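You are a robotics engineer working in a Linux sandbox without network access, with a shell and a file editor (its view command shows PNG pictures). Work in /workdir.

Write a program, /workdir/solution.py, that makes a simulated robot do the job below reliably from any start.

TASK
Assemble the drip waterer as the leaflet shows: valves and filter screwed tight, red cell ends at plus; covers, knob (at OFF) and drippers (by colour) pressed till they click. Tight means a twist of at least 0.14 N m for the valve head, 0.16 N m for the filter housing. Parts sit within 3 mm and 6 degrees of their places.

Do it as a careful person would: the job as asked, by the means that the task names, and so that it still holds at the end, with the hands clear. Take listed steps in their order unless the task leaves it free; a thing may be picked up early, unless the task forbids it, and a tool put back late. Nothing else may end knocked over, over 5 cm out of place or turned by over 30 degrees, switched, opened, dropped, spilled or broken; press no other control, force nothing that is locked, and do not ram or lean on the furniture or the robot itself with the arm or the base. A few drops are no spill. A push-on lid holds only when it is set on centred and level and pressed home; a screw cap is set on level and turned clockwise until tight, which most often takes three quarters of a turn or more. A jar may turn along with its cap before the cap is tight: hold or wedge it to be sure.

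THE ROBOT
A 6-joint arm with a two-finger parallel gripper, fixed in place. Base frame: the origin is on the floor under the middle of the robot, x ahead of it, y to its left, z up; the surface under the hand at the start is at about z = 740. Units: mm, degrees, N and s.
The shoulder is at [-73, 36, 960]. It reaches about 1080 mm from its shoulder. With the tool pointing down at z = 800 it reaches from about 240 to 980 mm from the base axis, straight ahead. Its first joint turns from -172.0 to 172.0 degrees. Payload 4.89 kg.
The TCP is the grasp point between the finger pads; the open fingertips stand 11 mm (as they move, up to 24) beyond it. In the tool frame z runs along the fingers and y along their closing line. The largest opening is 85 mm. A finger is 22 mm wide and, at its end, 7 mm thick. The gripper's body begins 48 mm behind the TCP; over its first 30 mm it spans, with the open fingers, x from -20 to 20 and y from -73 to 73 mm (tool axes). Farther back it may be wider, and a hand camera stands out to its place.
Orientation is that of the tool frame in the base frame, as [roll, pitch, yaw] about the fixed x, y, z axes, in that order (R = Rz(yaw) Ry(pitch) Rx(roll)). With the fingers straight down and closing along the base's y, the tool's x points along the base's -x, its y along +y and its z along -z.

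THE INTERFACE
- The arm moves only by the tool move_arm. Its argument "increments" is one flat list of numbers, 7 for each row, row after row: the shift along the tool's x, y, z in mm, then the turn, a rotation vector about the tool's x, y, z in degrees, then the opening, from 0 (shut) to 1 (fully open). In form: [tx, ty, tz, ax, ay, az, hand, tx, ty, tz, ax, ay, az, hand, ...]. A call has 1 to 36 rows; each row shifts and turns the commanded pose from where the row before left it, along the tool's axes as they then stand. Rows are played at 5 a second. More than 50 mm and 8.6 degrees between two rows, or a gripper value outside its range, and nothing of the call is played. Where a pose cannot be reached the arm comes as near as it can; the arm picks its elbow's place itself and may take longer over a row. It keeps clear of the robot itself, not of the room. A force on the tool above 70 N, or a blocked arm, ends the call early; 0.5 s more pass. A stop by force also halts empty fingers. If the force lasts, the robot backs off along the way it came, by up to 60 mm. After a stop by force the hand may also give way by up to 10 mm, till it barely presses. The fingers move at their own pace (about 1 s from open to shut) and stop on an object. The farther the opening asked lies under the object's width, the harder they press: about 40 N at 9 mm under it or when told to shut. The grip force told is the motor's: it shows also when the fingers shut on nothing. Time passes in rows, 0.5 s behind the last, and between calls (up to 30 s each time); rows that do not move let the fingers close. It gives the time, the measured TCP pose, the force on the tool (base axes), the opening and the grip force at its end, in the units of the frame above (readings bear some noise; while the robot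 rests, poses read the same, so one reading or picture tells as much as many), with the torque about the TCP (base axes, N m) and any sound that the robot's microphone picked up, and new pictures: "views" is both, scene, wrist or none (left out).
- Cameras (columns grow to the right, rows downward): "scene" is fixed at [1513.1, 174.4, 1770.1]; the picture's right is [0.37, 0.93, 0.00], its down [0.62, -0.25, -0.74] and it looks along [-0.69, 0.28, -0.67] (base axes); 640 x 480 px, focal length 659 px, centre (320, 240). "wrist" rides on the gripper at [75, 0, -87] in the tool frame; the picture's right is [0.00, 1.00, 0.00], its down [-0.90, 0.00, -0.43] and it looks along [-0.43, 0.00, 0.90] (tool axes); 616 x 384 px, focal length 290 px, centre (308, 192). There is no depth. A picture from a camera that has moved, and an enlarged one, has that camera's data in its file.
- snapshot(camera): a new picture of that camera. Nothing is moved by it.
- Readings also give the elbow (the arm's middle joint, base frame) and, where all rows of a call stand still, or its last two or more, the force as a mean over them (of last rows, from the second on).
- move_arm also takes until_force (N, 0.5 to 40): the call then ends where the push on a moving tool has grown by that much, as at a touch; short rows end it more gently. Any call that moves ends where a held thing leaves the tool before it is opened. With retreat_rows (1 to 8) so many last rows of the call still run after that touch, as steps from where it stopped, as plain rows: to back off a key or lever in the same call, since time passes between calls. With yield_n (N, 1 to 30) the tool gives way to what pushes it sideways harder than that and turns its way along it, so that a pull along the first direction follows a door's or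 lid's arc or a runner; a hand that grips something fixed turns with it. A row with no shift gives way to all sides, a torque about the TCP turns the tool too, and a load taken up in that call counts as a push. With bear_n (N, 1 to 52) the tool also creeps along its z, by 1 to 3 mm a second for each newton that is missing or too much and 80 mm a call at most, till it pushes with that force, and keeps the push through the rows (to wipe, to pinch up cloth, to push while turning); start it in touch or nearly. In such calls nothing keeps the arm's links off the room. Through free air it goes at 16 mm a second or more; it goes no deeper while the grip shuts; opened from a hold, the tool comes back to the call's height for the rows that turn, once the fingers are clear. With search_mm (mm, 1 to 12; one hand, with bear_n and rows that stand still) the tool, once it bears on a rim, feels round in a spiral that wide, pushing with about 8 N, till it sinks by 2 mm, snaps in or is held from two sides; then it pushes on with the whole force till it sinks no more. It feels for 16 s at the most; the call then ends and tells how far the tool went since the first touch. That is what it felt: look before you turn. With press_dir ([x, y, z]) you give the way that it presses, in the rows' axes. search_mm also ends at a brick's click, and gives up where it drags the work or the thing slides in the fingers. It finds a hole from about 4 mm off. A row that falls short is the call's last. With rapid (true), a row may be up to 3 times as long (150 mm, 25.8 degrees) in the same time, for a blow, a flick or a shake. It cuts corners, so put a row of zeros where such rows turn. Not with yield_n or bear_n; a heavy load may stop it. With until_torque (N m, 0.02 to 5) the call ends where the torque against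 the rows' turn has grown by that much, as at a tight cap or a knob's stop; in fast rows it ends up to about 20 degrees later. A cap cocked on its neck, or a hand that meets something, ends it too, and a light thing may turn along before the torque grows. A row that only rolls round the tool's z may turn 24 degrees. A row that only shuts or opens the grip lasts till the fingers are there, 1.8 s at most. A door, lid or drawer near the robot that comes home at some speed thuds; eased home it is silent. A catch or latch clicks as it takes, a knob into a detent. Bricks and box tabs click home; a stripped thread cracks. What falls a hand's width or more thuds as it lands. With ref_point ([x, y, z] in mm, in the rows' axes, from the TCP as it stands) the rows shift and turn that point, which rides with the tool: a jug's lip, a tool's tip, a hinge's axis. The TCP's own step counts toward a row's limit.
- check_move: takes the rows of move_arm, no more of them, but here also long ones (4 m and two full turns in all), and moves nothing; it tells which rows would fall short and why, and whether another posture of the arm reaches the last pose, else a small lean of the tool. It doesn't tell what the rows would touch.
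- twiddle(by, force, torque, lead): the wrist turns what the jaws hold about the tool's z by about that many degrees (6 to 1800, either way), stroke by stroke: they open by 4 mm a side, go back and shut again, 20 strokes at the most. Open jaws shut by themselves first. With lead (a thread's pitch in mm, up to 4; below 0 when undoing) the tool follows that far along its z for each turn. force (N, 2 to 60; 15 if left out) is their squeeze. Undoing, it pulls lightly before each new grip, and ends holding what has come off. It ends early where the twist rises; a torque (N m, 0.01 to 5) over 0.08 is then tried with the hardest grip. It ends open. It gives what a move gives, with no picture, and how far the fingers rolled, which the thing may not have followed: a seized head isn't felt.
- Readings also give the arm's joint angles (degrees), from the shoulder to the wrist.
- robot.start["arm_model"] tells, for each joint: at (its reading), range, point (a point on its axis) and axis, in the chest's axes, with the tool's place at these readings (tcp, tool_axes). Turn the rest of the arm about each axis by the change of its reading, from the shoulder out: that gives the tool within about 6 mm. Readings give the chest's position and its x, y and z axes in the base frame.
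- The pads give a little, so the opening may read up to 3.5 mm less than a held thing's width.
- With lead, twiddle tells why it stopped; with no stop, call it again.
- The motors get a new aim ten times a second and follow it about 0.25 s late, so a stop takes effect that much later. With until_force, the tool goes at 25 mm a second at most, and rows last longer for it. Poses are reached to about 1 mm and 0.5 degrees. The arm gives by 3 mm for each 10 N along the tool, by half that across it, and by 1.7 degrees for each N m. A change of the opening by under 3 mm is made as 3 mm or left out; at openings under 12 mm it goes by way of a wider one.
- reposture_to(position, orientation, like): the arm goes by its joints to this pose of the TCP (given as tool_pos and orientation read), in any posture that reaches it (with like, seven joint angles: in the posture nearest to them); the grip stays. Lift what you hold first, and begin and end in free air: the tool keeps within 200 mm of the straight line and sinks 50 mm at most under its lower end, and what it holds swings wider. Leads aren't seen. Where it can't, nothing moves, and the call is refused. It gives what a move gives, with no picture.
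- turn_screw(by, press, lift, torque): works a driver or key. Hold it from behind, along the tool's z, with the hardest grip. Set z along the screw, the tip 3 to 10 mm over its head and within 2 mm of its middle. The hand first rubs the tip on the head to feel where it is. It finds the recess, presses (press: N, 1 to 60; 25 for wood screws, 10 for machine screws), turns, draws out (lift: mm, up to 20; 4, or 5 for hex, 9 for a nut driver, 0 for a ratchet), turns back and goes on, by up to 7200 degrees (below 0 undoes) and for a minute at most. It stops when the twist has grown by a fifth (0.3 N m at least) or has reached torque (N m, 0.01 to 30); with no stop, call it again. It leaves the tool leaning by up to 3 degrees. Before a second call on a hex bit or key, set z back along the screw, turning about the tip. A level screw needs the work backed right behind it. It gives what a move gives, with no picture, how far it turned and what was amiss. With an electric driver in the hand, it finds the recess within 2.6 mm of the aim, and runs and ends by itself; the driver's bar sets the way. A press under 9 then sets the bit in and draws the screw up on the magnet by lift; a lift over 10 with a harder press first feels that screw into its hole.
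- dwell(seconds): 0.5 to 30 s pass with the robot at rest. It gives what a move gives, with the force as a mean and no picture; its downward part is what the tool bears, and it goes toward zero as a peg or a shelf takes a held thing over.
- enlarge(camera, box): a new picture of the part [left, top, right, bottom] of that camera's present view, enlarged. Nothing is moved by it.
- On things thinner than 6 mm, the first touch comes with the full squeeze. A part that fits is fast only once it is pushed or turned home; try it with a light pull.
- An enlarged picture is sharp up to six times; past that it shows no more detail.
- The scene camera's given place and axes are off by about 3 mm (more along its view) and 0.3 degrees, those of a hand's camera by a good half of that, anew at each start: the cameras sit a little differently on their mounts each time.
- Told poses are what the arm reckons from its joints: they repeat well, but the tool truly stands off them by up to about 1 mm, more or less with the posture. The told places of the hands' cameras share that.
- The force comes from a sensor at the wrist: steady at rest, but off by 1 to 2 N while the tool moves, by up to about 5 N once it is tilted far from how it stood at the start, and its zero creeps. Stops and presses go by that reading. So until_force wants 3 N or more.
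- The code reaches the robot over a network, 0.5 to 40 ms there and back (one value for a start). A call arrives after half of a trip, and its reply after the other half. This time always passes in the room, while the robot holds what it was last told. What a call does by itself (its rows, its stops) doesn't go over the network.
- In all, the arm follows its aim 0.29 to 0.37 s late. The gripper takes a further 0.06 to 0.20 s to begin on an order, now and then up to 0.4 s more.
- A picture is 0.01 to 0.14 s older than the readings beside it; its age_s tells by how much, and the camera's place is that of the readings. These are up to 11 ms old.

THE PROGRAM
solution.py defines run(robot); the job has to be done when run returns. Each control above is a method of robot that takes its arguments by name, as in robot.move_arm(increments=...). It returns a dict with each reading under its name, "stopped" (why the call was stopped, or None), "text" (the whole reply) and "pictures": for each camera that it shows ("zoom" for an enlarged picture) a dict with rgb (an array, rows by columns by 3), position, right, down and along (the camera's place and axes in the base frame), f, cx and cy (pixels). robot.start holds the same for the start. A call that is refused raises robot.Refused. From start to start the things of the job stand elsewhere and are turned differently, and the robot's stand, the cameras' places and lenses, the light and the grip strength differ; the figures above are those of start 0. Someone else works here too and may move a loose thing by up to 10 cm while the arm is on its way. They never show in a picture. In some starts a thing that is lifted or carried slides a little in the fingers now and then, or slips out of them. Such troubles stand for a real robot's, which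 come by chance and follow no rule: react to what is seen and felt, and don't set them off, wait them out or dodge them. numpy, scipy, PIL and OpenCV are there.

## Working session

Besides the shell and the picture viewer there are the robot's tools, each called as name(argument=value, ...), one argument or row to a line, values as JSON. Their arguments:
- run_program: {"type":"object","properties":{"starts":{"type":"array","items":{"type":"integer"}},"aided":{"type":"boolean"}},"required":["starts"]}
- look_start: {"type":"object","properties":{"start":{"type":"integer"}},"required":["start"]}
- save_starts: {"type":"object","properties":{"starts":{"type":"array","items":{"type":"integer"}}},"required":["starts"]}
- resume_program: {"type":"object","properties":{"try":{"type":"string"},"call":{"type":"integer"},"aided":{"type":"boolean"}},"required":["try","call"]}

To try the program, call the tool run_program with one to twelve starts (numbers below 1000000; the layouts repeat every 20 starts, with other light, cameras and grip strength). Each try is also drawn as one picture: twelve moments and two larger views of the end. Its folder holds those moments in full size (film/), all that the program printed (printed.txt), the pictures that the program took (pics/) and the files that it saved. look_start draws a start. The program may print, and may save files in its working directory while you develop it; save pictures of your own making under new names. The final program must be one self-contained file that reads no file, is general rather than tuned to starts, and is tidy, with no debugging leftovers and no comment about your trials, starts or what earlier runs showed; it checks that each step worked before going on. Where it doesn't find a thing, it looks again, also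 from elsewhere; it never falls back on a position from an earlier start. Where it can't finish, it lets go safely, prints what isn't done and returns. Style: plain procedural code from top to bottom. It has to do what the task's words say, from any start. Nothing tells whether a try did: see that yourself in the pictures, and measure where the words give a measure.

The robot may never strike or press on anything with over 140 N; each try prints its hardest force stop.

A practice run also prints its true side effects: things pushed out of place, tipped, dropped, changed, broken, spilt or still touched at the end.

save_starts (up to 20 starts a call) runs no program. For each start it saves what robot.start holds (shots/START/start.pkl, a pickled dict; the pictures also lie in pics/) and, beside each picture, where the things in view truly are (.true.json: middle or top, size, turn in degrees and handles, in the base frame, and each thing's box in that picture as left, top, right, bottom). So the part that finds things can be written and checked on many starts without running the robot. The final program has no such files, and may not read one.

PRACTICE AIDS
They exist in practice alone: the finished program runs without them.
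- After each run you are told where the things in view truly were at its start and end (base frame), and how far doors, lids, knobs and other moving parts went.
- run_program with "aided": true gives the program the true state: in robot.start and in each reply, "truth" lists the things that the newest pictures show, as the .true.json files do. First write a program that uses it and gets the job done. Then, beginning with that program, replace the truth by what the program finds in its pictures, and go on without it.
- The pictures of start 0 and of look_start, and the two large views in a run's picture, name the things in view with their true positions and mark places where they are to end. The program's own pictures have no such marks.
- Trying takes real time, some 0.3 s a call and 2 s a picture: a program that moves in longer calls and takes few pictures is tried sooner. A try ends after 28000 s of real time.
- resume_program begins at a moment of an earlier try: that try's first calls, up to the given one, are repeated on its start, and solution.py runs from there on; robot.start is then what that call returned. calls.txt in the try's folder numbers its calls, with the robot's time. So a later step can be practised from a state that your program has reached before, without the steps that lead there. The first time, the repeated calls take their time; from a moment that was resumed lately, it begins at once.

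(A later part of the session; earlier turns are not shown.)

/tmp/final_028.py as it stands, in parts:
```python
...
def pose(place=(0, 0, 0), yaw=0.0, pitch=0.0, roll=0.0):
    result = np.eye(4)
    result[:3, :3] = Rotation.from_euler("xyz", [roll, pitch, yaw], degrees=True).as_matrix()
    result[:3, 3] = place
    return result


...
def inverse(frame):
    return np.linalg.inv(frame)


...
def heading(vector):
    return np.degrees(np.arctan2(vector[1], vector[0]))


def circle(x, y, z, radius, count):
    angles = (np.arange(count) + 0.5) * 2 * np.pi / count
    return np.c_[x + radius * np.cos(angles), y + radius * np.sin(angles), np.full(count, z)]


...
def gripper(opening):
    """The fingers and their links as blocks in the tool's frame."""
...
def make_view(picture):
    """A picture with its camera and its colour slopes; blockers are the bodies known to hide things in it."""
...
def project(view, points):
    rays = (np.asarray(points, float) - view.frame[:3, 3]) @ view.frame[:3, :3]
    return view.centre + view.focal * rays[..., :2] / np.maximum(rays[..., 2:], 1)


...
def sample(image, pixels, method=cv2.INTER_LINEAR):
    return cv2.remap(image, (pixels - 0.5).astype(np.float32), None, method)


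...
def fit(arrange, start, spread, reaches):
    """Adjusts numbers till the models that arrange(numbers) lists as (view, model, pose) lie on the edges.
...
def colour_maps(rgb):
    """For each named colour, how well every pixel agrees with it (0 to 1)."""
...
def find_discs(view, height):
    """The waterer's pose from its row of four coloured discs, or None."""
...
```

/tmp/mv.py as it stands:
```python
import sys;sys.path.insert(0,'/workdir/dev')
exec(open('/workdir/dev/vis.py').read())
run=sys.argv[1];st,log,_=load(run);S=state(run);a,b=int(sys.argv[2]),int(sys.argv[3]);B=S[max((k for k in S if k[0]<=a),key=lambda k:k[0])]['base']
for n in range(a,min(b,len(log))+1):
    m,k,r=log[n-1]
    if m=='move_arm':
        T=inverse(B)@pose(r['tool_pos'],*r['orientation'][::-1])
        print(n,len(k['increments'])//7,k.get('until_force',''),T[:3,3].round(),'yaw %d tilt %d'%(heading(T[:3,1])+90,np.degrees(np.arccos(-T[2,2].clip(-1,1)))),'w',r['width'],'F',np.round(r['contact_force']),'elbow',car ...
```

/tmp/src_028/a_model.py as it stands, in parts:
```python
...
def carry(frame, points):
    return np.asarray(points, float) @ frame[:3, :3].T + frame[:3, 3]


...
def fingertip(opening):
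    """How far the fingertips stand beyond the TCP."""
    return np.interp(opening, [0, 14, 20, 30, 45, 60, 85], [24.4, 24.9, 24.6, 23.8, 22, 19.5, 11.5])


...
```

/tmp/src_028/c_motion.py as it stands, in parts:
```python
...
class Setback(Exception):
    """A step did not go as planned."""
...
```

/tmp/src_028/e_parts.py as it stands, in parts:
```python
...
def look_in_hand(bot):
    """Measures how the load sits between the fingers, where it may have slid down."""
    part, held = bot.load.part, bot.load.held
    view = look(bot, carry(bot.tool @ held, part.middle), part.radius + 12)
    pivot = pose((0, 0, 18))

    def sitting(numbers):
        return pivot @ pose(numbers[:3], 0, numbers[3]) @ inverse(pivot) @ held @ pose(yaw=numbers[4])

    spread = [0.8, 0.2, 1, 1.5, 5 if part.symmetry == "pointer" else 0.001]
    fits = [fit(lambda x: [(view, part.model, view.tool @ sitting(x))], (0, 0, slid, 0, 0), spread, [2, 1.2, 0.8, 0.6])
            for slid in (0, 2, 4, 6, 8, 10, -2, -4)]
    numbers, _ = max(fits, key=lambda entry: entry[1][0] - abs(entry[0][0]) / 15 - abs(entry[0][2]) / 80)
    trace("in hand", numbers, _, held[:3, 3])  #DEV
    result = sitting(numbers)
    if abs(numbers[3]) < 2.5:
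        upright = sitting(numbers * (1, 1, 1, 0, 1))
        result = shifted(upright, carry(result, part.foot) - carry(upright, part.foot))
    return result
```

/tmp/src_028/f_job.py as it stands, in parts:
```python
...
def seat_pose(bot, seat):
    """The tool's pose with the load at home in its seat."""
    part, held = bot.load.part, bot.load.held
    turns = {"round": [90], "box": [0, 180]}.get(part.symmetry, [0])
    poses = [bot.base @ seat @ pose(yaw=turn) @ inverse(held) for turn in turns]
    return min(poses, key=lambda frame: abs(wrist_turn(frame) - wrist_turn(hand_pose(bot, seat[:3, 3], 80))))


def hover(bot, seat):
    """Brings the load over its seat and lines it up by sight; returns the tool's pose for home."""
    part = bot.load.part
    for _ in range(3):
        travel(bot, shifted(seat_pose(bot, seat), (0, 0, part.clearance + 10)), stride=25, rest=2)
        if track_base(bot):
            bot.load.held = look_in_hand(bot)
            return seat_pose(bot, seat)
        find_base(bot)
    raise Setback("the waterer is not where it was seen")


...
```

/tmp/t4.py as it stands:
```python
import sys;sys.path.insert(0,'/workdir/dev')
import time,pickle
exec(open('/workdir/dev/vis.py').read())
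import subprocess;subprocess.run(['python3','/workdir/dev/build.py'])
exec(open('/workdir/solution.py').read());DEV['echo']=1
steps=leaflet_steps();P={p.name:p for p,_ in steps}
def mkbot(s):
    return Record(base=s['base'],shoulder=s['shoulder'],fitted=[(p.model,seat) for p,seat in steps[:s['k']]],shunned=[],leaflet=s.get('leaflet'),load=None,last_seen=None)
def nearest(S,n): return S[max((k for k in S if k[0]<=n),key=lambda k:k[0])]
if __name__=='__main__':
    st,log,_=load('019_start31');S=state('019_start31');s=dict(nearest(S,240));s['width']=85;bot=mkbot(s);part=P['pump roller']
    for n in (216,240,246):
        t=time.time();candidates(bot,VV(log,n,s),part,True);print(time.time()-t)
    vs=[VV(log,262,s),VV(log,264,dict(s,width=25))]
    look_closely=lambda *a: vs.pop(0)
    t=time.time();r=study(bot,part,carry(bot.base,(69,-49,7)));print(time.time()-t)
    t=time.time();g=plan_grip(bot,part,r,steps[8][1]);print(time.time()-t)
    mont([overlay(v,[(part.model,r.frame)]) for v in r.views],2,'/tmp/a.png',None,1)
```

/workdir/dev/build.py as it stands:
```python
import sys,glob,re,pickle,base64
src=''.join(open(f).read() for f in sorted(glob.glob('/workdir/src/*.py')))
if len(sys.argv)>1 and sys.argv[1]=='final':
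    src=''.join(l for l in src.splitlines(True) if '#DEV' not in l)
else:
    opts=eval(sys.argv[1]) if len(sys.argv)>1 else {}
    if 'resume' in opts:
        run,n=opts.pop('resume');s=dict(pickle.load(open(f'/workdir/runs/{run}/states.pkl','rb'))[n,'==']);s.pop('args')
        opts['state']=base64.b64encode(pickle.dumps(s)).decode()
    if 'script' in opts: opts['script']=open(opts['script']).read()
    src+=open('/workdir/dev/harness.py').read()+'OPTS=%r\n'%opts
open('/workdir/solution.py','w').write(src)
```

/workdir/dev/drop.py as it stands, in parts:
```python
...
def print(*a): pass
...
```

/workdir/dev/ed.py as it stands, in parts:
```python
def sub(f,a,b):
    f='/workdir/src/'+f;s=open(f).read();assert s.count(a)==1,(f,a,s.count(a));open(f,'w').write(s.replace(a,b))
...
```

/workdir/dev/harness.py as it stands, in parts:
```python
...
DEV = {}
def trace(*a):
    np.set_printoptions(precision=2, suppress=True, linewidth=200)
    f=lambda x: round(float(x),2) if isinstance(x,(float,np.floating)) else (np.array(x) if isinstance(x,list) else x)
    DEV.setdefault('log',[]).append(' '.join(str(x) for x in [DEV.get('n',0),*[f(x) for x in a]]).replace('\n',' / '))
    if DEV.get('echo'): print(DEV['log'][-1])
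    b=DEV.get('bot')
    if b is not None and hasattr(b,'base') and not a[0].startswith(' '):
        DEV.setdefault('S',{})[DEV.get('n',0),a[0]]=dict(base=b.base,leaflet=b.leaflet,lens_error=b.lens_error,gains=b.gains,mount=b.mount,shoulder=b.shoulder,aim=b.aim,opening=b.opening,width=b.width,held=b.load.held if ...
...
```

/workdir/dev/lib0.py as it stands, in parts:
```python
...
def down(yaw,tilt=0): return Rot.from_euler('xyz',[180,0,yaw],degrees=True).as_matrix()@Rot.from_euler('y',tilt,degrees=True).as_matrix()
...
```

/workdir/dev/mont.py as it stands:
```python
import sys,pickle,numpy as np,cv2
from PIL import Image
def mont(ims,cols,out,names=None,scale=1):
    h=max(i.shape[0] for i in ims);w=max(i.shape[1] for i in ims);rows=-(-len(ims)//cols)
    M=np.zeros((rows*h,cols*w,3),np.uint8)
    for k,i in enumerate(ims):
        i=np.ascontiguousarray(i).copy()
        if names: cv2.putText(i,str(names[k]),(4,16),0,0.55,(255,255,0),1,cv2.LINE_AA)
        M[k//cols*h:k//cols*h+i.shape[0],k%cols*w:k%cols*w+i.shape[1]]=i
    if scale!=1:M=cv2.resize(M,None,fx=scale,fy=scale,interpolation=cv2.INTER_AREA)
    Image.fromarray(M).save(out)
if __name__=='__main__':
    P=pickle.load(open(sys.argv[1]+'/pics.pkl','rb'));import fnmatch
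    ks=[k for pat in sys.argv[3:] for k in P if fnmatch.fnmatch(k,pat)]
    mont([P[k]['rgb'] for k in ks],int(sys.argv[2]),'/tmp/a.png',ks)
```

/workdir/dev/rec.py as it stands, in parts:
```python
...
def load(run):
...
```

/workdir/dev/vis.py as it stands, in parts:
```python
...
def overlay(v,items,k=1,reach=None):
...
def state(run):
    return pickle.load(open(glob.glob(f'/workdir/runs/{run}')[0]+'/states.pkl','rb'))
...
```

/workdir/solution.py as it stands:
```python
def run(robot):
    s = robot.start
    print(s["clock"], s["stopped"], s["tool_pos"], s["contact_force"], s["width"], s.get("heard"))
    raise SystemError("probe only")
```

resume_program(
  try="028_start106",
  call=516,
)

```text
start 106: the program crashed; ended at 1145 s after 0 calls; force stops 2, the hardest at 77 N; side effects: drip base is still touched; drip dial is still touched; picture: runs/031_start106/film.png
truly, at the start (base frame, mm): waterer base middle [591.0, 355.0, 764.0], turned 142.0 degrees; filter screen middle [781.0, 46.0, 764.0], turned 135.0 degrees; pump roller middle [443.0, 507.0, 751.0], turned 135.0 degrees; pump roller middle [408.0, 542.0, 751.0], turned 135.0 degrees; pump roller middle [373.0, 578.0, 751.0], turned 135.0 degrees; waterer cell middle [502.0, 601.0, 751.0], turned 135.0 degrees; waterer cell middle [467.0, 566.0, 751.0], turned 135.0 degrees; valve head middle [735.0, 184.0, 758.0], turned 135.0 degrees; dripper middle [827.0, 184.0, 755.0], turned 135.0 degrees; valve head middle [781.0, 138.0, 758.0], turned 135.0 degrees; dripper middle [824.0, 272.0, 755.0], turned 135.0 degrees; valve head middle [827.0, 92.0, 758.0], turned 135.0 degrees; dripper middle [873.0, 138.0, 755.0], turned 135.0 degrees; valve head middle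 [689.0, 138.0, 758.0], turned 135.0 degrees; dripper middle [781.0, 230.0, 755.0], turned 135.0 degrees; filter housing middle [735.0, 92.0, 768.0], turned 135.0 degrees
truly, at the end (base frame, mm): waterer base middle [590.0, 352.0, 764.0], turned 142.0 degrees; filter screen middle [643.0, 243.0, 790.0], turned 90.0 degrees; pump roller middle [568.0, 313.0, 780.0], turned -164.0 degrees; valve head middle [649.0, 326.0, 785.0], turned 34.0 degrees; dripper middle [722.0, 334.0, 783.0], turned 130.0 degrees; valve head middle [690.0, 294.0, 785.0], turned 144.0 degrees; dripper middle [681.0, 367.0, 783.0], turned 106.0 degrees; valve head middle [567.0, 390.0, 785.0], turned 44.0 degrees; dripper middle [640.0, 399.0, 783.0], turned -164.0 degrees; valve head middle [608.0, 358.0, 785.0], turned -52.0 degrees; dripper middle [600.0, 431.0, 783.0], turned -164.0 degrees; filter housing middle [643.0, 243.0, 795.0], turned 144.0 degrees; pump cover middle [574.0, 297.0, 789.0], turned 166.0 degrees; cell cover middle [488.0, 365.0, 782.0], turned 142.0 degrees; timer knob middle [535.0, 454.0, 780.0], turned 141.0 degrees; right waterer parts tray middle [400.0, 562.0, 746.0], turned 135.0 degrees
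1144.7 stopped in row 7: the force on the tool passed its limit at 77 N (the readings are from after the stop); the commanded pose is now the measured one [534.5, 454.9, 793.9] [-2.4, 0.4, 2.4] 29.7 None
Traceback (most recent call last):
  File "solution.py", line 4, in run
    raise SystemError("probe only")
SystemError: probe only
```

```bash
cd /workdir && python3 - <<'EOF'
import glob,collections,numpy as np
D=collections.defaultdict(list);T=collections.defaultdict(list)
for f in glob.glob('runs/02[1-7]_*/trace.txt'):
    name=None
    for l in open(f):
        w=l.split()
        if len(w)<2: continue
        if w[1]=='==': name=w[-2]  if 'cover' not in l else w[2]+' cover'
        if w[1]=='press': D[name,w[2]].append((float(w[3]),w[4]=='True'))
        if w[1]=='touch': T[name].append(float(w[2]))
        if 'passed its limit' in l: print(f,l[:150])
for k,v in sorted(D.items()):
    v=np.array(v);print(k,len(v),'clicked',int(v[:,1].sum()),np.percentile(v[:,0],[0,10,50,90,100]).round(1))
for k,v in T.items(): print(k,np.percentile(v,[0,10,50,90,100]).round(1))
EOF
```

```text
runs/025_start62/trace.txt 213   >> 685.2 14.0 None stopped in row 11: the force on the tool passed its limit at 70 N (the readings are from after the stop); the commanded 

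runs/021_start55/trace.txt 79   >> 227.7 85.3 None stopped in row 8: the force on the tool passed its limit at 105 N (the readings are from after the stop); the commanded 

runs/021_start55/trace.txt 79 TROUBLE stopped in row 8: the force on the tool passed its limit at 105 N (the readings are from after the stop); the commanded pose is now the mea
runs/021_start55/trace.txt 128   >> 405.3 77.8 None stopped in row 9: the force on the tool passed its limit at 127 N (the readings are from after the stop); the commanded 

runs/021_start55/trace.txt 128 TROUBLE stopped in row 9: the force on the tool passed its limit at 127 N (the readings are from after the stop); the commanded pose is now the me
runs/021_start55/trace.txt 177   >> 586.0 76.0 None stopped in row 8: the force on the tool passed its limit at 130 N (the readings are from after the stop); the commanded 

runs/021_start55/trace.txt 177 TROUBLE stopped in row 8: the force on the tool passed its limit at 130 N (the readings are from after the stop); the commanded pose is now the me
runs/021_start55/trace.txt 234   >> 770.7 75.2 None stopped in row 5: the force on the tool passed its limit at 98 N (the readings are from after the stop); the commanded p

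runs/021_start55/trace.txt 234 TROUBLE stopped in row 5: the force on the tool passed its limit at 98 N (the readings are from after the stop); the commanded pose is now the mea
runs/021_start55/trace.txt 283   >> 944.3 85.3 None stopped in row 8: the force on the tool passed its limit at 108 N (the readings are from after the stop); the commanded 

runs/021_start55/trace.txt 283 TROUBLE stopped in row 8: the force on the tool passed its limit at 108 N (the readings are from after the stop); the commanded pose is now the me
runs/021_start55/trace.txt 332   >> 1121.3 77.0 None stopped in row 9: the force on the tool passed its limit at 132 N (the readings are from after the stop); the commanded 

runs/021_start55/trace.txt 332 TROUBLE stopped in row 9: the force on the tool passed its limit at 132 N (the readings are from after the stop); the commanded pose is now the me
runs/021_start55/trace.txt 389   >> 1306.8 75.2 None stopped in row 5: the force on the tool passed its limit at 86 N (the readings are from after the stop); the commanded p

runs/021_start55/trace.txt 389 TROUBLE stopped in row 5: the force on the tool passed its limit at 86 N (the readings are from after the stop); the commanded pose is now the mea
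('cell', '12') 46 clicked 0 [-2.4 -1.5  0.2  3.4  6.8]
('cell', '22') 46 clicked 0 [-2.6 -1.6 -0.8  0.3  6.6]
('cell cover', '12') 19 clicked 0 [0.5 0.6 1.1 1.4 4. ]
('cell cover', '22') 19 clicked 13 [-0.9 -0.7  0.1  1.3  3.4]
('dripper', '12') 84 clicked 5 [-0.7  0.3  1.1  1.9  3.4]
('dripper', '22') 79 clicked 51 [-1.3 -0.5  0.3  1.4  3.4]
('knob', '12') 21 clicked 0 [-0.3  1.   1.4  2.   7.1]
('knob', '22') 21 clicked 4 [-3.1 -0.   1.3  2.   7.1]
('pump cover', '12') 25 clicked 3 [-0.7 -0.1  0.8  1.4  2.2]
('pump cover', '22') 22 clicked 20 [-1.2 -1.  -0.2  0.7  1.5]
('screen', '12') 30 clicked 0 [-1.  -0.7 -0.1  0.9  1.2]
('screen', '22') 30 clicked 0 [-1.  -0.7 -0.1  0.9  1.2]
screen [-0.2  2.7  4.7  6.7  9.1]
housing [ 4.4  4.9  8.3  9.8 10.2]
head [ 2.4  3.   3.9  4.7 11.4]
roller [-1.4 -0.6  0.  14.5 15.8]
pump cover [0.1 0.5 1.1 3.8 5.6]
cell [ 3.5  4.5  6.5 13.5 23. ]
cell cover [ 0.5  1.  15.  18.4 18.6]
dripper [ 0.4  0.8  1.6  8.5 10.6]
knob [ 0.9  1.2  7.1 10.3 15.1]
```

resume_program(
  try="028_start106",
  call=514,
)

```text
start 106: the program crashed; ended at 1140 s after 0 calls; force stops 0; side effects: drip dial is still touched; picture: runs/032_start106/film.png
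truly, at the start (base frame, mm): waterer base middle [591.0, 355.0, 764.0], turned 142.0 degrees; filter screen middle [781.0, 46.0, 764.0], turned 135.0 degrees; pump roller middle [443.0, 507.0, 751.0], turned 135.0 degrees; pump roller middle [408.0, 542.0, 751.0], turned 135.0 degrees; pump roller middle [373.0, 578.0, 751.0], turned 135.0 degrees; waterer cell middle [502.0, 601.0, 751.0], turned 135.0 degrees; waterer cell middle [467.0, 566.0, 751.0], turned 135.0 degrees; valve head middle [735.0, 184.0, 758.0], turned 135.0 degrees; dripper middle [827.0, 184.0, 755.0], turned 135.0 degrees; valve head middle [781.0, 138.0, 758.0], turned 135.0 degrees; dripper middle [824.0, 272.0, 755.0], turned 135.0 degrees; valve head middle [827.0, 92.0, 758.0], turned 135.0 degrees; dripper middle [873.0, 138.0, 755.0], turned 135.0 degrees; valve head middle [689.0, 138.0, 758.0], turned 135.0 degrees; dripper middle [781.0, 230.0, 755.0], turned 135.0 degrees; filter housing middle [735.0, 92.0, 768.0], turned 135.0 degrees
truly, at the end (base frame, mm): waterer base middle [590.0, 353.0, 764.0], turned 142.0 degrees; filter screen middle [643.0, 243.0, 790.0], turned 90.0 degrees; pump roller middle [568.0, 314.0, 780.0], turned -164.0 degrees; valve head middle [649.0, 326.0, 785.0], turned 34.0 degrees; dripper middle [722.0, 334.0, 783.0], turned 130.0 degrees; valve head middle [690.0, 294.0, 785.0], turned 144.0 degrees; dripper middle [682.0, 367.0, 783.0], turned 106.0 degrees; valve head middle [568.0, 391.0, 785.0], turned 44.0 degrees; dripper middle [641.0, 399.0, 783.0], turned -164.0 degrees; valve head middle [608.0, 358.0, 785.0], turned -52.0 degrees; dripper middle [600.0, 431.0, 783.0], turned -165.0 degrees; filter housing middle [643.0, 243.0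, 795.0], turned 144.0 degrees; pump cover middle [574.0, 297.0, 789.0], turned 166.0 degrees; cell cover middle [488.0, 366.0, 782.0], turned 142.0 degrees; timer knob middle [536.0, 454.0, 786.0], turned 140.0 degrees; right waterer parts tray middle [400.0, 562.0, 746.0], turned 135.0 degrees
1140.5 stopped in row 6: the force on the tool changed by as much as was asked; the commanded pose now lies on the row's line, as far along as the tool got [534.7, 454.2, 800.8] [0.0, 1.0, 1.6] 29.7 None
Traceback (most recent call last):
  File "solution.py", line 4, in run
    raise SystemError("probe only")
SystemError: probe only
```

```bash
cd /workdir && cp /tmp/final_028.py solution.py && ls runs/028_start106/pics | tail -16 && python3 - <<'EOF'
import sys,glob,numpy as np;sys.path.insert(0,'dev')
from mont import mont
from PIL import Image
fs=sorted(glob.glob('runs/028_start106/pics/*.png'),key=lambda f:int(f.split('/')[-1].split('_')[0]))[-6:]
mont([np.array(Image.open(f).convert('RGB')) for f in fs],3,'/tmp/a.png',[f.split('/')[-1] for f in fs],0.8)
import collections,re
D=collections.defaultdict(list)
for f in glob.glob('runs/02[1-9]_*/trace.txt'):
    name=None
    for l in open(f):
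        w=l.split()
        if len(w)<2: continue
        if w[1]=='==': name=w[-2]  if 'cover' not in l else w[2]+' cover'
        if w[1:3]==['in','hand']:
            x=[float(t) for t in re.findall(r'-?\d+\.?\d*',l.split('hand')[1])];D[name].append(x)
            if abs(x[2])>2.2: print(f[5:16],name,w[0],x)
for k,v in D.items():
    v=np.array(v);print(k,len(v),np.percentile(v[:,2],[0,2,10,50,90,98,100]).round(1))
EOF
```

```text
529_wrist.json
529_wrist.png
530_scene.json
530_scene.png
532_zoom.json
532_zoom.png
534_zoom.json
534_zoom.png
540_wrist.json
540_wrist.png
541_zoom.json
541_zoom.png
561_wrist.json
561_wrist.png
562_zoom.json
562_zoom.png
029_start10 housing 73 [-0.27, -0.15, -4.05, -0.07, 0.0, 0.74, 0.15, 0.0, 46.97]
021_start56 cell cover 1658 [0.15, 0.43, 3.99, 0.24, -0.0, 0.94, -0.53, 0.0, 29.24]
021_start56 knob 2175 [0.5, -0.02, 2.21, -0.4, 2.29, 0.76, 0.7, 0.0, 28.15]
027_start67 housing 63 [-0.24, 0.16, -3.63, -0.15, 0.0, 0.73, 0.02, 0.0, 46.67]
026_start67 housing 84 [-0.44, 0.23, -3.8, -0.2, 0.0, 0.7, 0.22, 0.0, 46.76]
027_start75 housing 62 [1.17, -0.07, -4.14, 0.7, -0.0, 0.74, -0.44, 0.0, 47.04]
027_start76 housing 69 [-0.59, 0.21, -2.8, -0.29, -0.0, 0.74, -0.68, 0.0, 47.08]
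025_start64 housing 64 [-0.29, -0.06, -2.69, 0.04, -0.0, 0.68, -0.06, 0.0, 46.55]
026_start65 housing 105 [-0.53, -0.23, -4.1, 0.13, 0.0, 0.62, -0.14, 0.0, 46.51]
screen 31 [-1.3 -1.3 -0.9  0.1  0.6  0.9  1.3]
housing 30 [-4.1 -4.1 -3.8 -0.3  0.2  0.6  1. ]
head 120 [-1.8 -1.7 -0.6 -0.2  0.4  1.4  1.9]
roller 78 [-1.8 -1.6 -0.4 -0.1  0.2  1.   1. ]
pump cover 26 [-0.5 -0.4 -0.3  0.2  0.5  0.9  1. ]
cell 72 [-1.8 -1.5 -1.1  0.1  0.8  1.1  1.3]
cell cover 51 [-0.8 -0.6 -0.2  0.   0.9  1.9  4. ]
dripper 90 [-1.7 -1.6 -1.   0.1  0.4  0.7  1.6]
knob 26 [-1.2 -1.  -0.6 -0.1  0.3  1.4  2.2]
```

View /tmp/a.png

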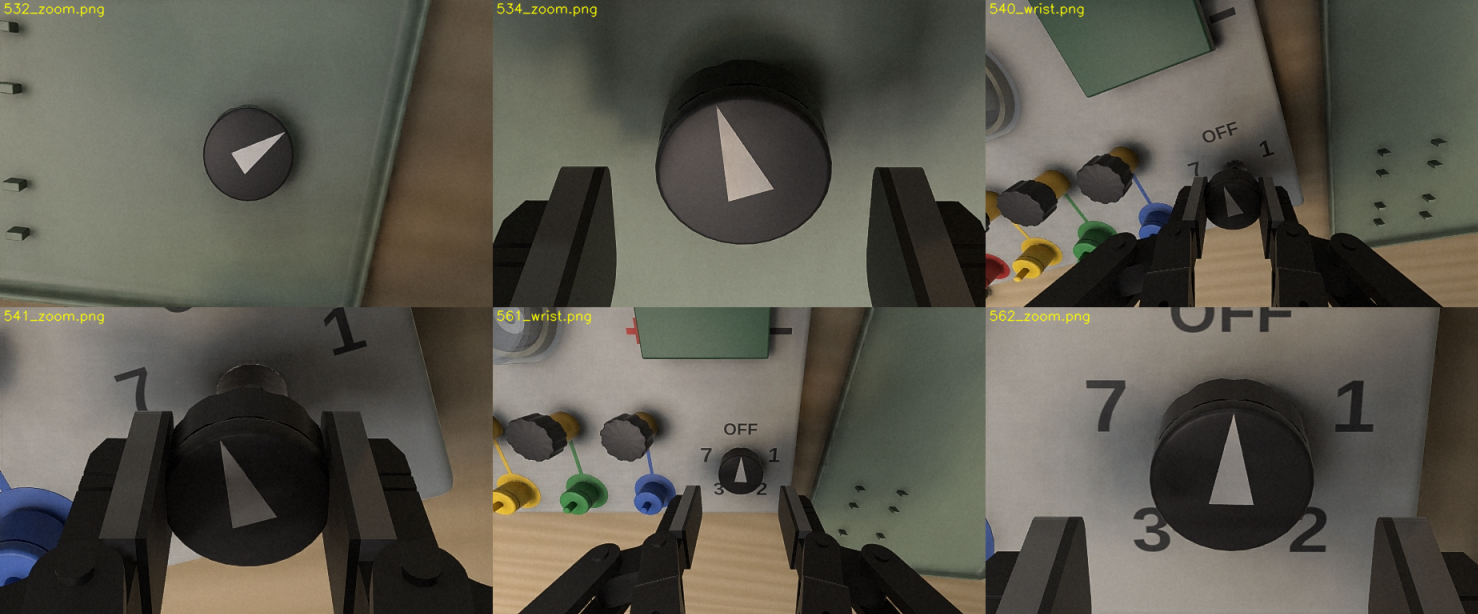

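```bash
cd /workdir && cat runs/028_start106/pics/541_zoom.json; echo; cat > /tmp/k1.py <<'EOF'
exec(open('/tmp/t6.py').read().split("def cases")[0])
import json
from PIL import Image
st,log,_=load('029_start106');S=state('029_start106');s=S[529,'in hand']
part=P['knob']
def V(path):
    j=json.load(open(path+'.json'));j['rgb']=np.array(Image.open(path+'.png').convert('RGB'))
    v=make_view(j);v.raw=j['rgb'];v.frame=v.told@s['lens_error'];v.gains=s['gains'];v.tool=v.told@inverse(s['mount']);v.blockers=[(gripper(29.7),v.tool)];return v
a=V('/workdir/runs/028_start106/pics/541_zoom');b=VV(log,529,s)
ims=[]
for v in (a,b):
    held=s['held'].copy()
    print('tool',v.tool[:3,3],'held',held[:3,3],heading(held[:3,1]))
    best=None
    for yaw in range(-30,31,15):
      for slid in (0,2,4,-2,-4,-6,-8):
        def sit(x): return pose(x[:3])@held@pose(yaw=x[3]+yaw)
        x,sup=fit(lambda x:[(v,part.model,v.tool@sit(x))],(0,0,slid,0),[.8,.2,1,5],[2,1.2,.8,.6])
        if best is None or sup[0]>best[0]: best=(sup[0],x,yaw,v.tool@sit(x))
    print(best[:3]);ims.append(overlay(v,[(part.model,best[3])]))
mont([(255*(i/255.)**0.6).astype(np.uint8) for i in ims],2,'/tmp/a.png',None,1)
EOF
python3 /tmp/k1.py; cp /tmp/final_028.py solution.py
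```

```text
{"position": [471.6, 413.3, 904.6], "right": [-0.5414, 0.8408, -0.0044], "down": [0.7589, 0.4909, 0.4278], "along": [0.3619, 0.2283, -0.9039], "f": 843.9, "cx": 305.1, "cy": 46.7, "age_s": 0.042}
tool [534.55 453.59 816.36] held [-0.36  0.   28.  ] -108.70863911462553
(np.float64(0.8266666666666667), array([ 0.71, -0.17, -5.25,  1.25]), 0)
tool [534.79 455.8  816.16] held [-0.36  0.   28.  ] -108.70863911462553
(np.float64(0.8410596026490066), array([ 0.55, -0.17, -0.64,  0.7 ]), 0)
```

View /tmp/a.png

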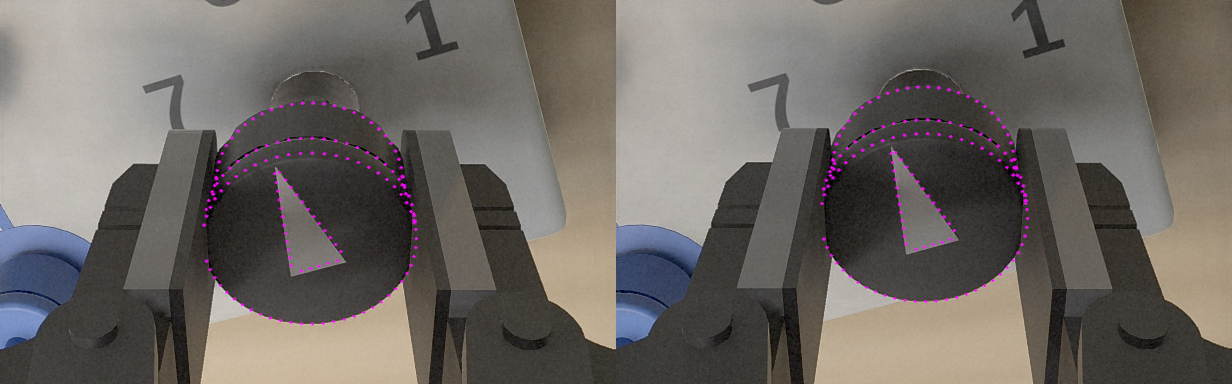

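```bash
cd /workdir && python3 - <<'EOF'
import sys;sys.path.insert(0,'/workdir/dev')
from ed import *
sub('f_job.py','''            bot.load.held = look_in_hand(bot)
            return seat_pose(bot, seat)
''','''            bot.load.held = look_in_hand(bot)
            if carry(bot.load.held, part.foot)[2] < fingertip(bot.width) + 0.5:
                raise Setback("it sits so high in the fingers that they would meet the plate")
            return seat_pose(bot, seat)
''')
sub('e_parts.py','where it may have slid down."""','where it may have slid."""')
sub('e_parts.py','for slid in (0, 2, 4, 6, 8, 10, -2, -4)]','for slid in (0, 2, 4, 6, 8, 10, -2, -4, -6)]')
EOF
cat > /tmp/k2.py <<'EOF'
exec(open('/tmp/t6.py').read().split("def cases")[0])
st,log,_=load('029_start106');S=state('029_start106')
held=S[529,'in hand']['held'];r=log[524][2];src=pose(r['tool_pos'],*r['orientation'][::-1]);print(r['width'],src[:3,3])
open('/tmp/k_script.py','w').write(f'''
_pick=pick
def pick(bot,part,seat):
    global pick
    pick=_pick
    bot.opening=0
    bot.load=Record(part=part,held=np.array({held.tolist()}),source=np.array({src.tolist()}),width=bot.width)
''')
import collections
D=collections.defaultdict(list)
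for run in sorted(glob.glob('/workdir/runs/02[4-9]_*/states.pkl')):
    for k,s in pickle.load(open(run,'rb')).items():
        if k[1]=='touch' and s['held'] is not None:
            p=P[s['name']];D[s['name'].split()[-1] if 'cover' not in s['name'] else s['name']].append(carry(s['held'],p.foot)[2]-fingertip(s['width']))
for k,v in D.items(): print(k,len(v),np.percentile(v,[0,5,50,100]).round(1))
EOF
python3 /tmp/k2.py; python3 dev/build.py "{'resume':('029_start106',514),'script':'/tmp/k_script.py'}"
```

```text
29.7 [408.5 650.9 770.7]
housing 28 [19.4 20.  23.6 25.4]
head 104 [13.9 14.7 15.7 21.7]
screen 27 [20.9 21.6 22.4 23.3]
roller 66 [2.9 3.3 4.3 6.1]
pump cover 22 [25.9 26.1 26.8 27.9]
cell 42 [0.5 1.1 2.8 4. ]
cell cover 22 [ 8.5  8.6  9.7 17.3]
dripper 76 [1.8 2.  3.6 4.8]
knob 21 [2.1 2.2 3.4 4.1]
```

resume_program(
  try="028_start106",
  call=510,
)

```text
start 106: the program ran to its end; ended at 1198 s after 38 calls; force stops 0; side effects: none; picture: runs/033_start106/film.png
truly, at the start (base frame, mm): waterer base middle [591.0, 355.0, 764.0], turned 142.0 degrees; filter screen middle [781.0, 46.0, 764.0], turned 135.0 degrees; pump roller middle [443.0, 507.0, 751.0], turned 135.0 degrees; pump roller middle [408.0, 542.0, 751.0], turned 135.0 degrees; pump roller middle [373.0, 578.0, 751.0], turned 135.0 degrees; waterer cell middle [502.0, 601.0, 751.0], turned 135.0 degrees; waterer cell middle [467.0, 566.0, 751.0], turned 135.0 degrees; valve head middle [735.0, 184.0, 758.0], turned 135.0 degrees; dripper middle [827.0, 184.0, 755.0], turned 135.0 degrees; valve head middle [781.0, 138.0, 758.0], turned 135.0 degrees; dripper middle [824.0, 272.0, 755.0], turned 135.0 degrees; valve head middle [827.0, 92.0, 758.0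], turned 135.0 degrees; dripper middle [873.0, 138.0, 755.0], turned 135.0 degrees; valve head middle [689.0, 138.0, 758.0], turned 135.0 degrees; dripper middle [781.0, 230.0, 755.0], turned 135.0 degrees; filter housing middle [735.0, 92.0, 768.0], turned 135.0 degrees
truly, at the end (base frame, mm): waterer base middle [590.0, 353.0, 764.0], turned 142.0 degrees; filter screen middle [643.0, 243.0, 790.0], turned 90.0 degrees; pump roller middle [563.0, 284.0, 780.0], turned -150.0 degrees; pump roller middle [591.0, 295.0, 780.0], turned -155.0 degrees; pump roller middle [568.0, 314.0, 780.0], turned -164.0 degrees; valve head middle [649.0, 326.0, 785.0], turned 34.0 degrees; dripper middle [722.0, 334.0, 783.0], turned 130.0 degrees; valve head middle [690.0, 294.0, 785.0], turned 144.0 degrees; dripper middle [682.0, 367.0, 783.0], turned 106.0 degrees; valve head middle [568.0, 391.0, 785.0], turned 44.0 degrees; dripper middle [641.0, 399.0, 783.0], turned -164.0 degrees; valve head middle [608.0, 358.0, 785.0], turned -52.0 degrees; dripper middle [600.0, 431.0, 783.0], turned -165.0 degrees; filter housing middle [643.0, 243.0, 795.0], turned 144.0 degrees; pump cover middle [574.0, 297.0, 789.0], turned 166.0 degrees; cell cover middle [488.0, 366.0, 782.0], turned 142.0 degrees
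knob: it sits so high in the fingers that they would meet the plate
The waterer is assembled.
```

```bash
cd /workdir; dev/p.sh 033_start106 0 60; grep -n "sits so high" -B3 -A2 src/f_job.py; python3 - <<'EOF'
import sys;sys.path.insert(0,'/workdir/dev')
import pickle,numpy as np
st,log,_=pickle.load(open('/workdir/runs/033_start106/rec.pkl','rb'))
for i,(n,k,r) in enumerate(log[:12]):
    if n=='move_arm': print(i+1,r['tool_pos'],r['contact_force'],r['width'],(r['stopped'] or '')[:60])
EOF
```

```text
0 == knob 1137.7
3 in hand [-0.5 -0.16 -3.7 -1.17 1.57] [0.8] [-0.36 0 28 ]
3 TROUBLE it sits so high in the fingers that they would meet the plate
14 study [325 -120 -19 0 0 0.92 0.93 0.86] [325 -120 -19 0 0 0.89 0.92 0.86] [325 -120 -18 180 129 0.97 0.8 0.65]
14 plan 920 True 15 0 (False, 0) 7.5 0.07
16 closer [325.42 -119.57 -26.95] [0.9 0.93 0.89]
20 grip 29.7 [0.33 -0.33 -0.19] 1248.1
24 in hand [0.01 -0.19 -0.27 -0 0.54] [0.88] [0.48 0 27.15]
27 touch 8.02 [-0.05 -0.15 8.02] False
28 felt 1.32 [-0.1 -1.06 1.33] False it sank and bears again, or is h
29 press 12 797.6 False
30 press 22 796.7 True
36 seated [-0.03 -0.03 0.16 -0.29] [0.95] [0.93]
19-        if track_base(bot):
20-            bot.load.held = look_in_hand(bot)
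21-            if carry(bot.load.held, part.foot)[2] < fingertip(bot.width) + 0.5:
22:                raise Setback("it sits so high in the fingers that they would meet the plate")
23-            return seat_pose(bot, seat)
24-        find_base(bot)
1 [534.8, 455.6, 816.7] [-0.1, -0.1, 1.2] 29.7 
4 [408.5, 651.5, 784.9] [0.0, 0.2, 1.5] 29.7 
5 [408.6, 651.5, 767.9] [0.4, 0.2, 1.5] 29.7 stopped in row 11: the force on the tool changed by as much 
6 [408.6, 651.5, 767.8] [-0.4, 0.2, 1.1] 29.7 
7 [408.7, 651.6, 767.8] [-0.4, 0.0, 1.1] 39.9 
8 [408.6, 651.6, 792.1] [-0.4, 0.1, 0.5] 39.9 
9 [408.1, 651.3, 854.0] [0.4, 1.2, 0.8] 39.9 
10 [408.1, 651.3, 853.8] [0.4, 0.9, 0.8] 85.1 
11 [437.4, 687.0, 855.4] [-0.6, -0.1, 1.5] 85.1 
```

View /workdir/runs/033_start106/film.png

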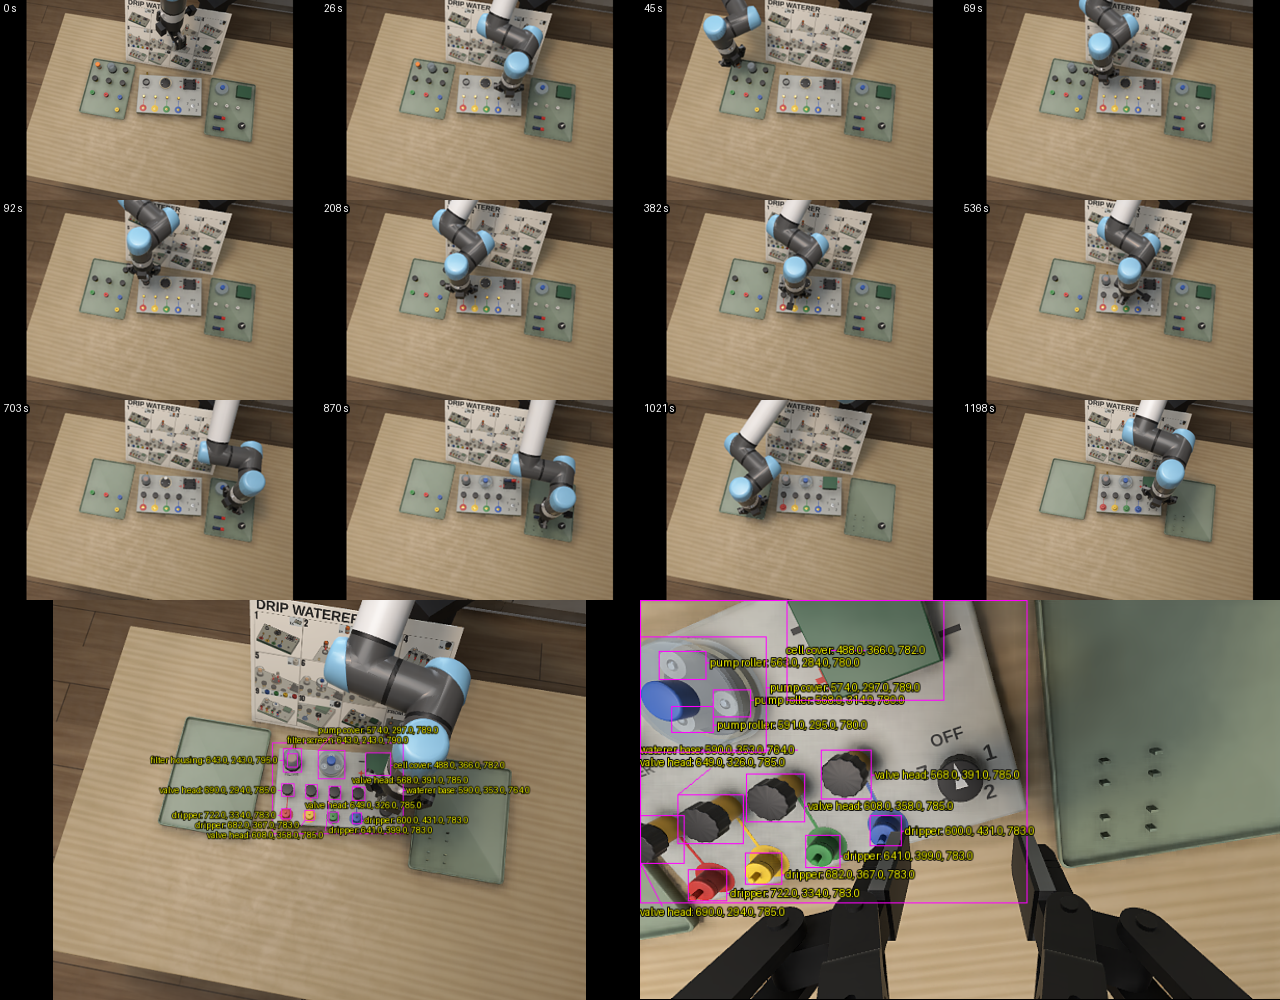

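```bash
cd /workdir && python3 - <<'EOF'
import sys;sys.path.insert(0,'/workdir/dev')
from ed import *
sub('f_job.py','''            bot.load.held = look_in_hand(bot)
            if carry(bot.load.held, part.foot)[2] < fingertip(bot.width) + 0.5:
                raise Setback("it sits so high in the fingers that they would meet the plate")
''','''            foot = carry(bot.load.held, part.foot)[2]
            bot.load.held = look_in_hand(bot)
            if carry(bot.load.held, part.foot)[2] < min(foot - 2.6, fingertip(bot.width) + 2):
                raise Setback("it has slid up so far that the fingertips would meet the plate")
''')
EOF
dev/p.sh 025_start62 196 225; python3 /tmp/mv.py 025_start62 208 216
```

```text
196 closer [314.13 6.57 -27.81] [0.96 0.02]
196 TROUBLE it is no longer where it was seen
201 change [293 -92 -21.] 0.76
201 change [318 14 -21.] 0.2
201 change [308 -76 -21.] 0.07
201 change [273 -83 -21.] 0.06
201 change [19 94 -21.] 0.04
201 change [294 -92 -21.] 0.71
201 change [283 -111 -21.] 0.13
201 change [305 -73 -21.] 0.06
201 change [273 -88 -21.] 0.05
201 change [309 -103 -21.] 0.05
205 study [292 -91 -19 180 131 0.92 0.97 1 ] [292 -91 -19 0 0 0.91 0.97 1 ] [292 -91 -20 0 71 0.96 0.95 1 ]
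205 plan 306 False 45 0 (False, 0) 2.0 0.91
207 closer [291.95 -90.58 -12.59] [0.95 0.95 0.89]
210 grip 14.0 [0.41 0.56 0.36] 1168.2
211 aside ((25.0), (154.20505199533835))
213 >> 685.2 14.0 None stopped in row 11: the force on the tool passed its limit at 70 N (the readings are from after the stop); the commanded 
221 study [98 -5 7 180 131 0.95 0.94 1 ] [98 -5 7 0 0 0.95 0.94 1 ] [98 -5 7 0 -19 0.95 0.94 1 ]
221 plan 329 False 105 0 (False, 0) 2.09 0.96
223 closer [97.87 -4.96 13.73] [0.95 0.91 0.91]
208 1  [292. -91.  17.] yaw 44 tilt 0 w 23.7 F [ 0.  0. -0.] elbow [ 92. 347. 407.] 
209 6 5 [292. -91.  -0.] yaw 44 tilt 0 w 23.7 F [ 0. -0.  0.] elbow [ 92. 343. 400.] 
210 1  [292. -91.  -0.] yaw 44 tilt 0 w 14.0 F [ 0. -0.  0.] elbow [ 92. 343. 400.] 
211 2  [292. -91.  12.] yaw 44 tilt 0 w 14.0 F [ 0.  0. -0.] elbow [ 92. 347. 405.] 
212 25  [88. -5. 42.] yaw 179 tilt 24 w 14.0 F [0. 0. 0.] elbow [-37. 429. 506.] 
213 11 3 [87. -5. 27.] yaw 179 tilt 25 w 14.0 F [1. 0. 0.] elbow [-38. 423. 499.] stopped in row 11: the force on the tool
214 1  [87. -5. 28.] yaw 179 tilt 25 w 14.0 F [0. 0. 0.] elbow [-38. 423. 499.] 
215 1  [87. -5. 27.] yaw 179 tilt 25 w 23.7 F [ 0.  0. -0.] elbow [-38. 423. 499.] 
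216 2  [87. -4. 51.] yaw 179 tilt 25 w 23.7 F [ 0.  0. -0.] elbow [-36. 432. 509.] 
```

```bash
cd /workdir && python3 - <<'EOF'
import sys,glob,numpy as np;sys.path.insert(0,'dev')
from mont import mont
from PIL import Image
ims=[];ns=[]
for r in sorted(glob.glob('runs/028_start1*')):
    im=np.array(Image.open(r+'/film.png').convert('RGB'))
    fs=sorted(glob.glob(r+'/pics/*_wrist.png'),key=lambda f:int(f.split('/')[-1].split('_')[0]))
    ims.append(np.array(Image.open(fs[-1]).convert('RGB')));ns.append(r[-3:])
mont(ims,3,'/tmp/a.png',ns,0.8)
EOF
```

```text
(no output)
```

View /tmp/a.png

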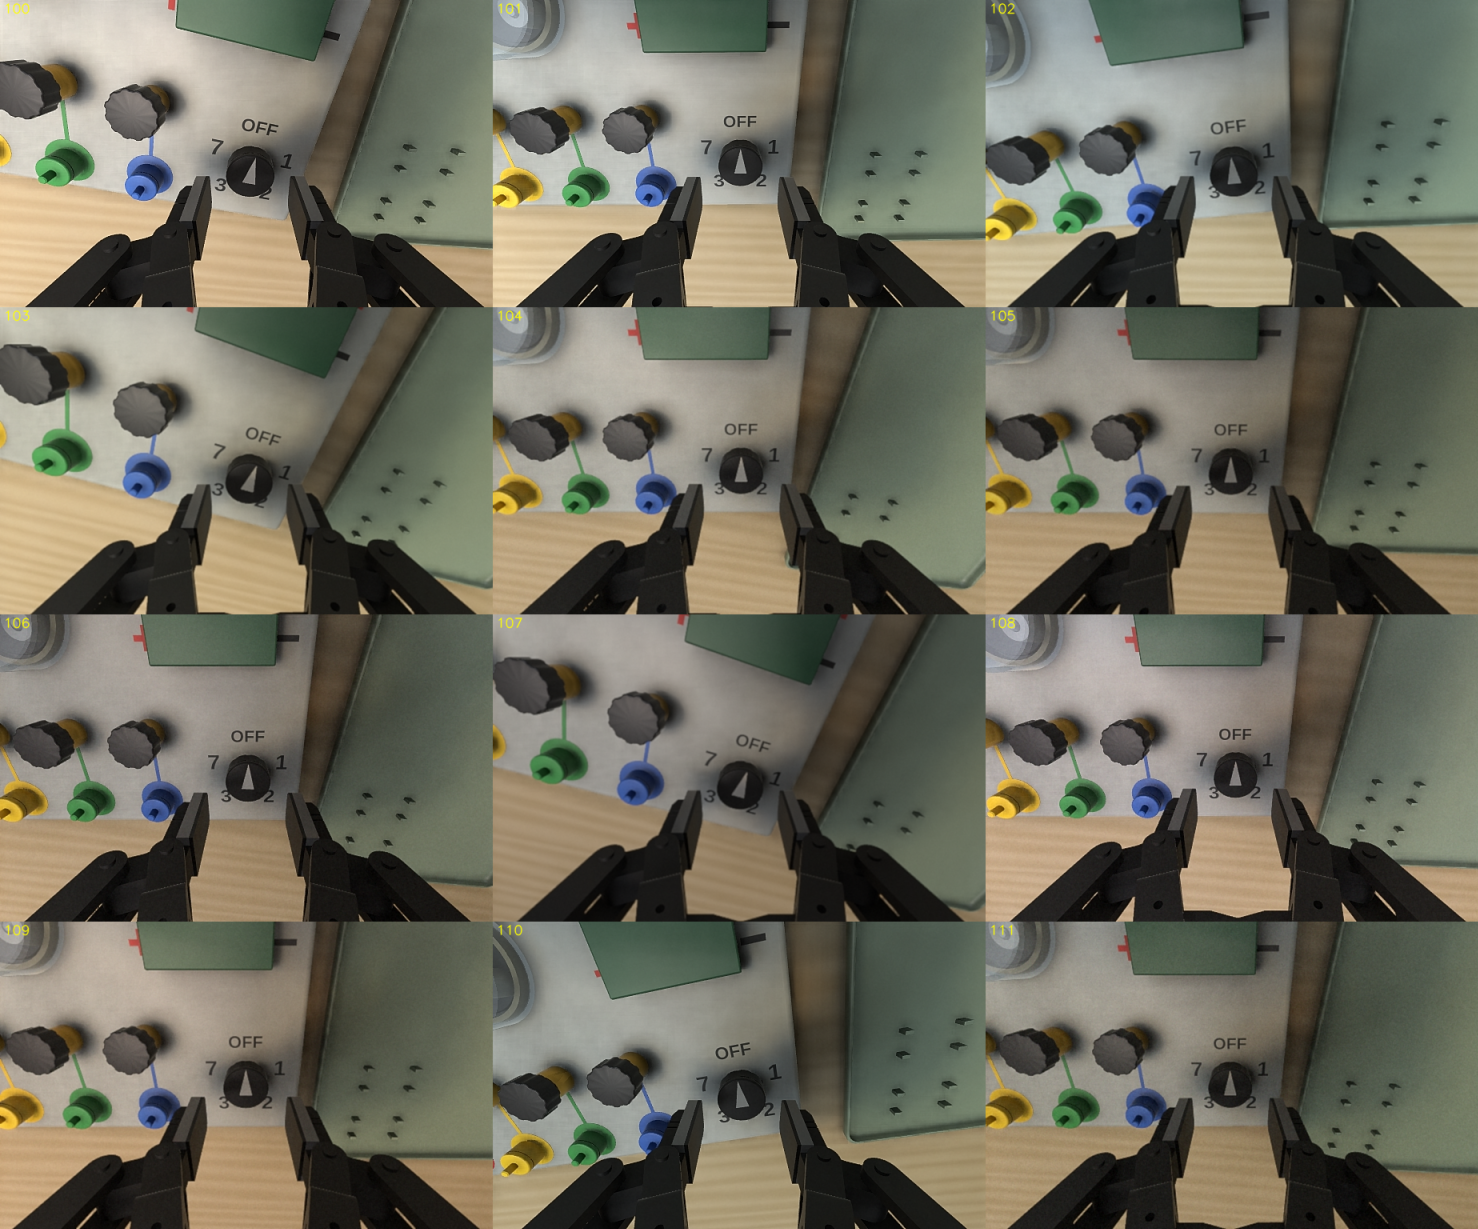

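```bash
cd /workdir && cat > dev/cells.py <<'EOF'
import sys,glob,json,numpy as np,cv2
sys.path.insert(0,'/workdir/dev')
from mont import mont
from PIL import Image
exec(''.join(l for f in ('a_model','b_vision') for l in open(f'/workdir/src/{f}.py') if '#DEV' not in l))
def V(p):
    j=json.load(open(p[:-4]+'.json'));j['rgb']=np.array(Image.open(p).convert('RGB'));v=make_view(j);v.raw=j['rgb'].astype(np.float32);return v
ims=[];ns=[]
for r in sorted(glob.glob('/workdir/runs/'+sys.argv[1])):
    fs=sorted(glob.glob(r+'/pics/*_scene.png'),key=lambda f:int(f.split('/')[-1].split('_')[0]))
    b=find_discs(V(fs[0]),770.2)
    U,W=np.meshgrid(np.arange(-150,150,0.7),np.arange(110,-95,-0.7));P=carry(b,np.dstack([U,W,0*U+8]))
    for f in fs[::-1]:
        v=V(f);g=sample(colour_maps(v.rgb)['green'],project(v,carry(b,[circle(86,55,18,12,12)])))
        if g.mean()<0.3: break
    ims.append(sample(v.raw,project(v,P),cv2.INTER_CUBIC).clip(0,255).astype(np.uint8));ns.append(r[-3:])
mont(ims,3,'/tmp/a.png',ns,1)
EOF
python3 dev/cells.py '028_start1*'; python3 dev/build.py final; awk 'length>120{print FILENAME": "FNR": "length}' solution.py; python3 /tmp/unused.py | grep -v shadows; grep -c "DEV\|trace\|truth\|open(" solution.py; diff /tmp/final_028.py solution.py; cp solution.py /tmp/final_034.py; cp -r src /tmp/src_034; md5sum solution.py
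```

```text
unused top run
unused fields []
0
1140c1140
<     """Measures how the load sits between the fingers, where it may have slid down."""
---
>     """Measures how the load sits between the fingers, where it may have slid."""
1150c1150
<             for slid in (0, 2, 4, 6, 8, 10, -2, -4)]
---
>             for slid in (0, 2, 4, 6, 8, 10, -2, -4, -6)]
1175a1176
>             foot = carry(bot.load.held, part.foot)[2]
1176a1178,1179
>             if carry(bot.load.held, part.foot)[2] < min(foot - 2.6, fingertip(bot.width) + 2):
>                 raise Setback("it has slid up so far that the fingertips would meet the plate")
a9812f3d8aa2b251c75f6a97a0c8bc1e  solution.pyTraceback (most recent call last):
  File "/workdir/dev/cells.py", line 12, in <module>
    U,W=np.meshgrid(np.arange(-150,150,0.7),np.arange(110,-95,-0.7));P=carry(b,np.dstack([U,W,0*U+8]))
                                                                       ~~~~~^^^^^^^^^^^^^^^^^^^^^^^^^^
  File "<string>", line 40, in carry
TypeError: 'NoneType' object is not subscriptable
```

View /tmp/a.png

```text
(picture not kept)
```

```bash
cd /workdir && python3 - <<'EOF'
p='/workdir/dev/cells.py';s=open(p).read()
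s=s.replace("b=find_discs(V(fs[0]),770.2)","k,b=next((k,b) for k,f in enumerate(fs) if (b:=find_discs(V(f),770.2)) is not None);k and print(r,'discs first in',fs[k][-13:])")
open(p,'w').write(s)
EOF
rm -f /tmp/a.png; python3 dev/cells.py '028_start1*'; md5sum solution.py /tmp/final_034.py
```

```text
/workdir/runs/028_start101 discs first in 529_scene.png
a9812f3d8aa2b251c75f6a97a0c8bc1e  solution.py
a9812f3d8aa2b251c75f6a97a0c8bc1e  /tmp/final_034.py
```

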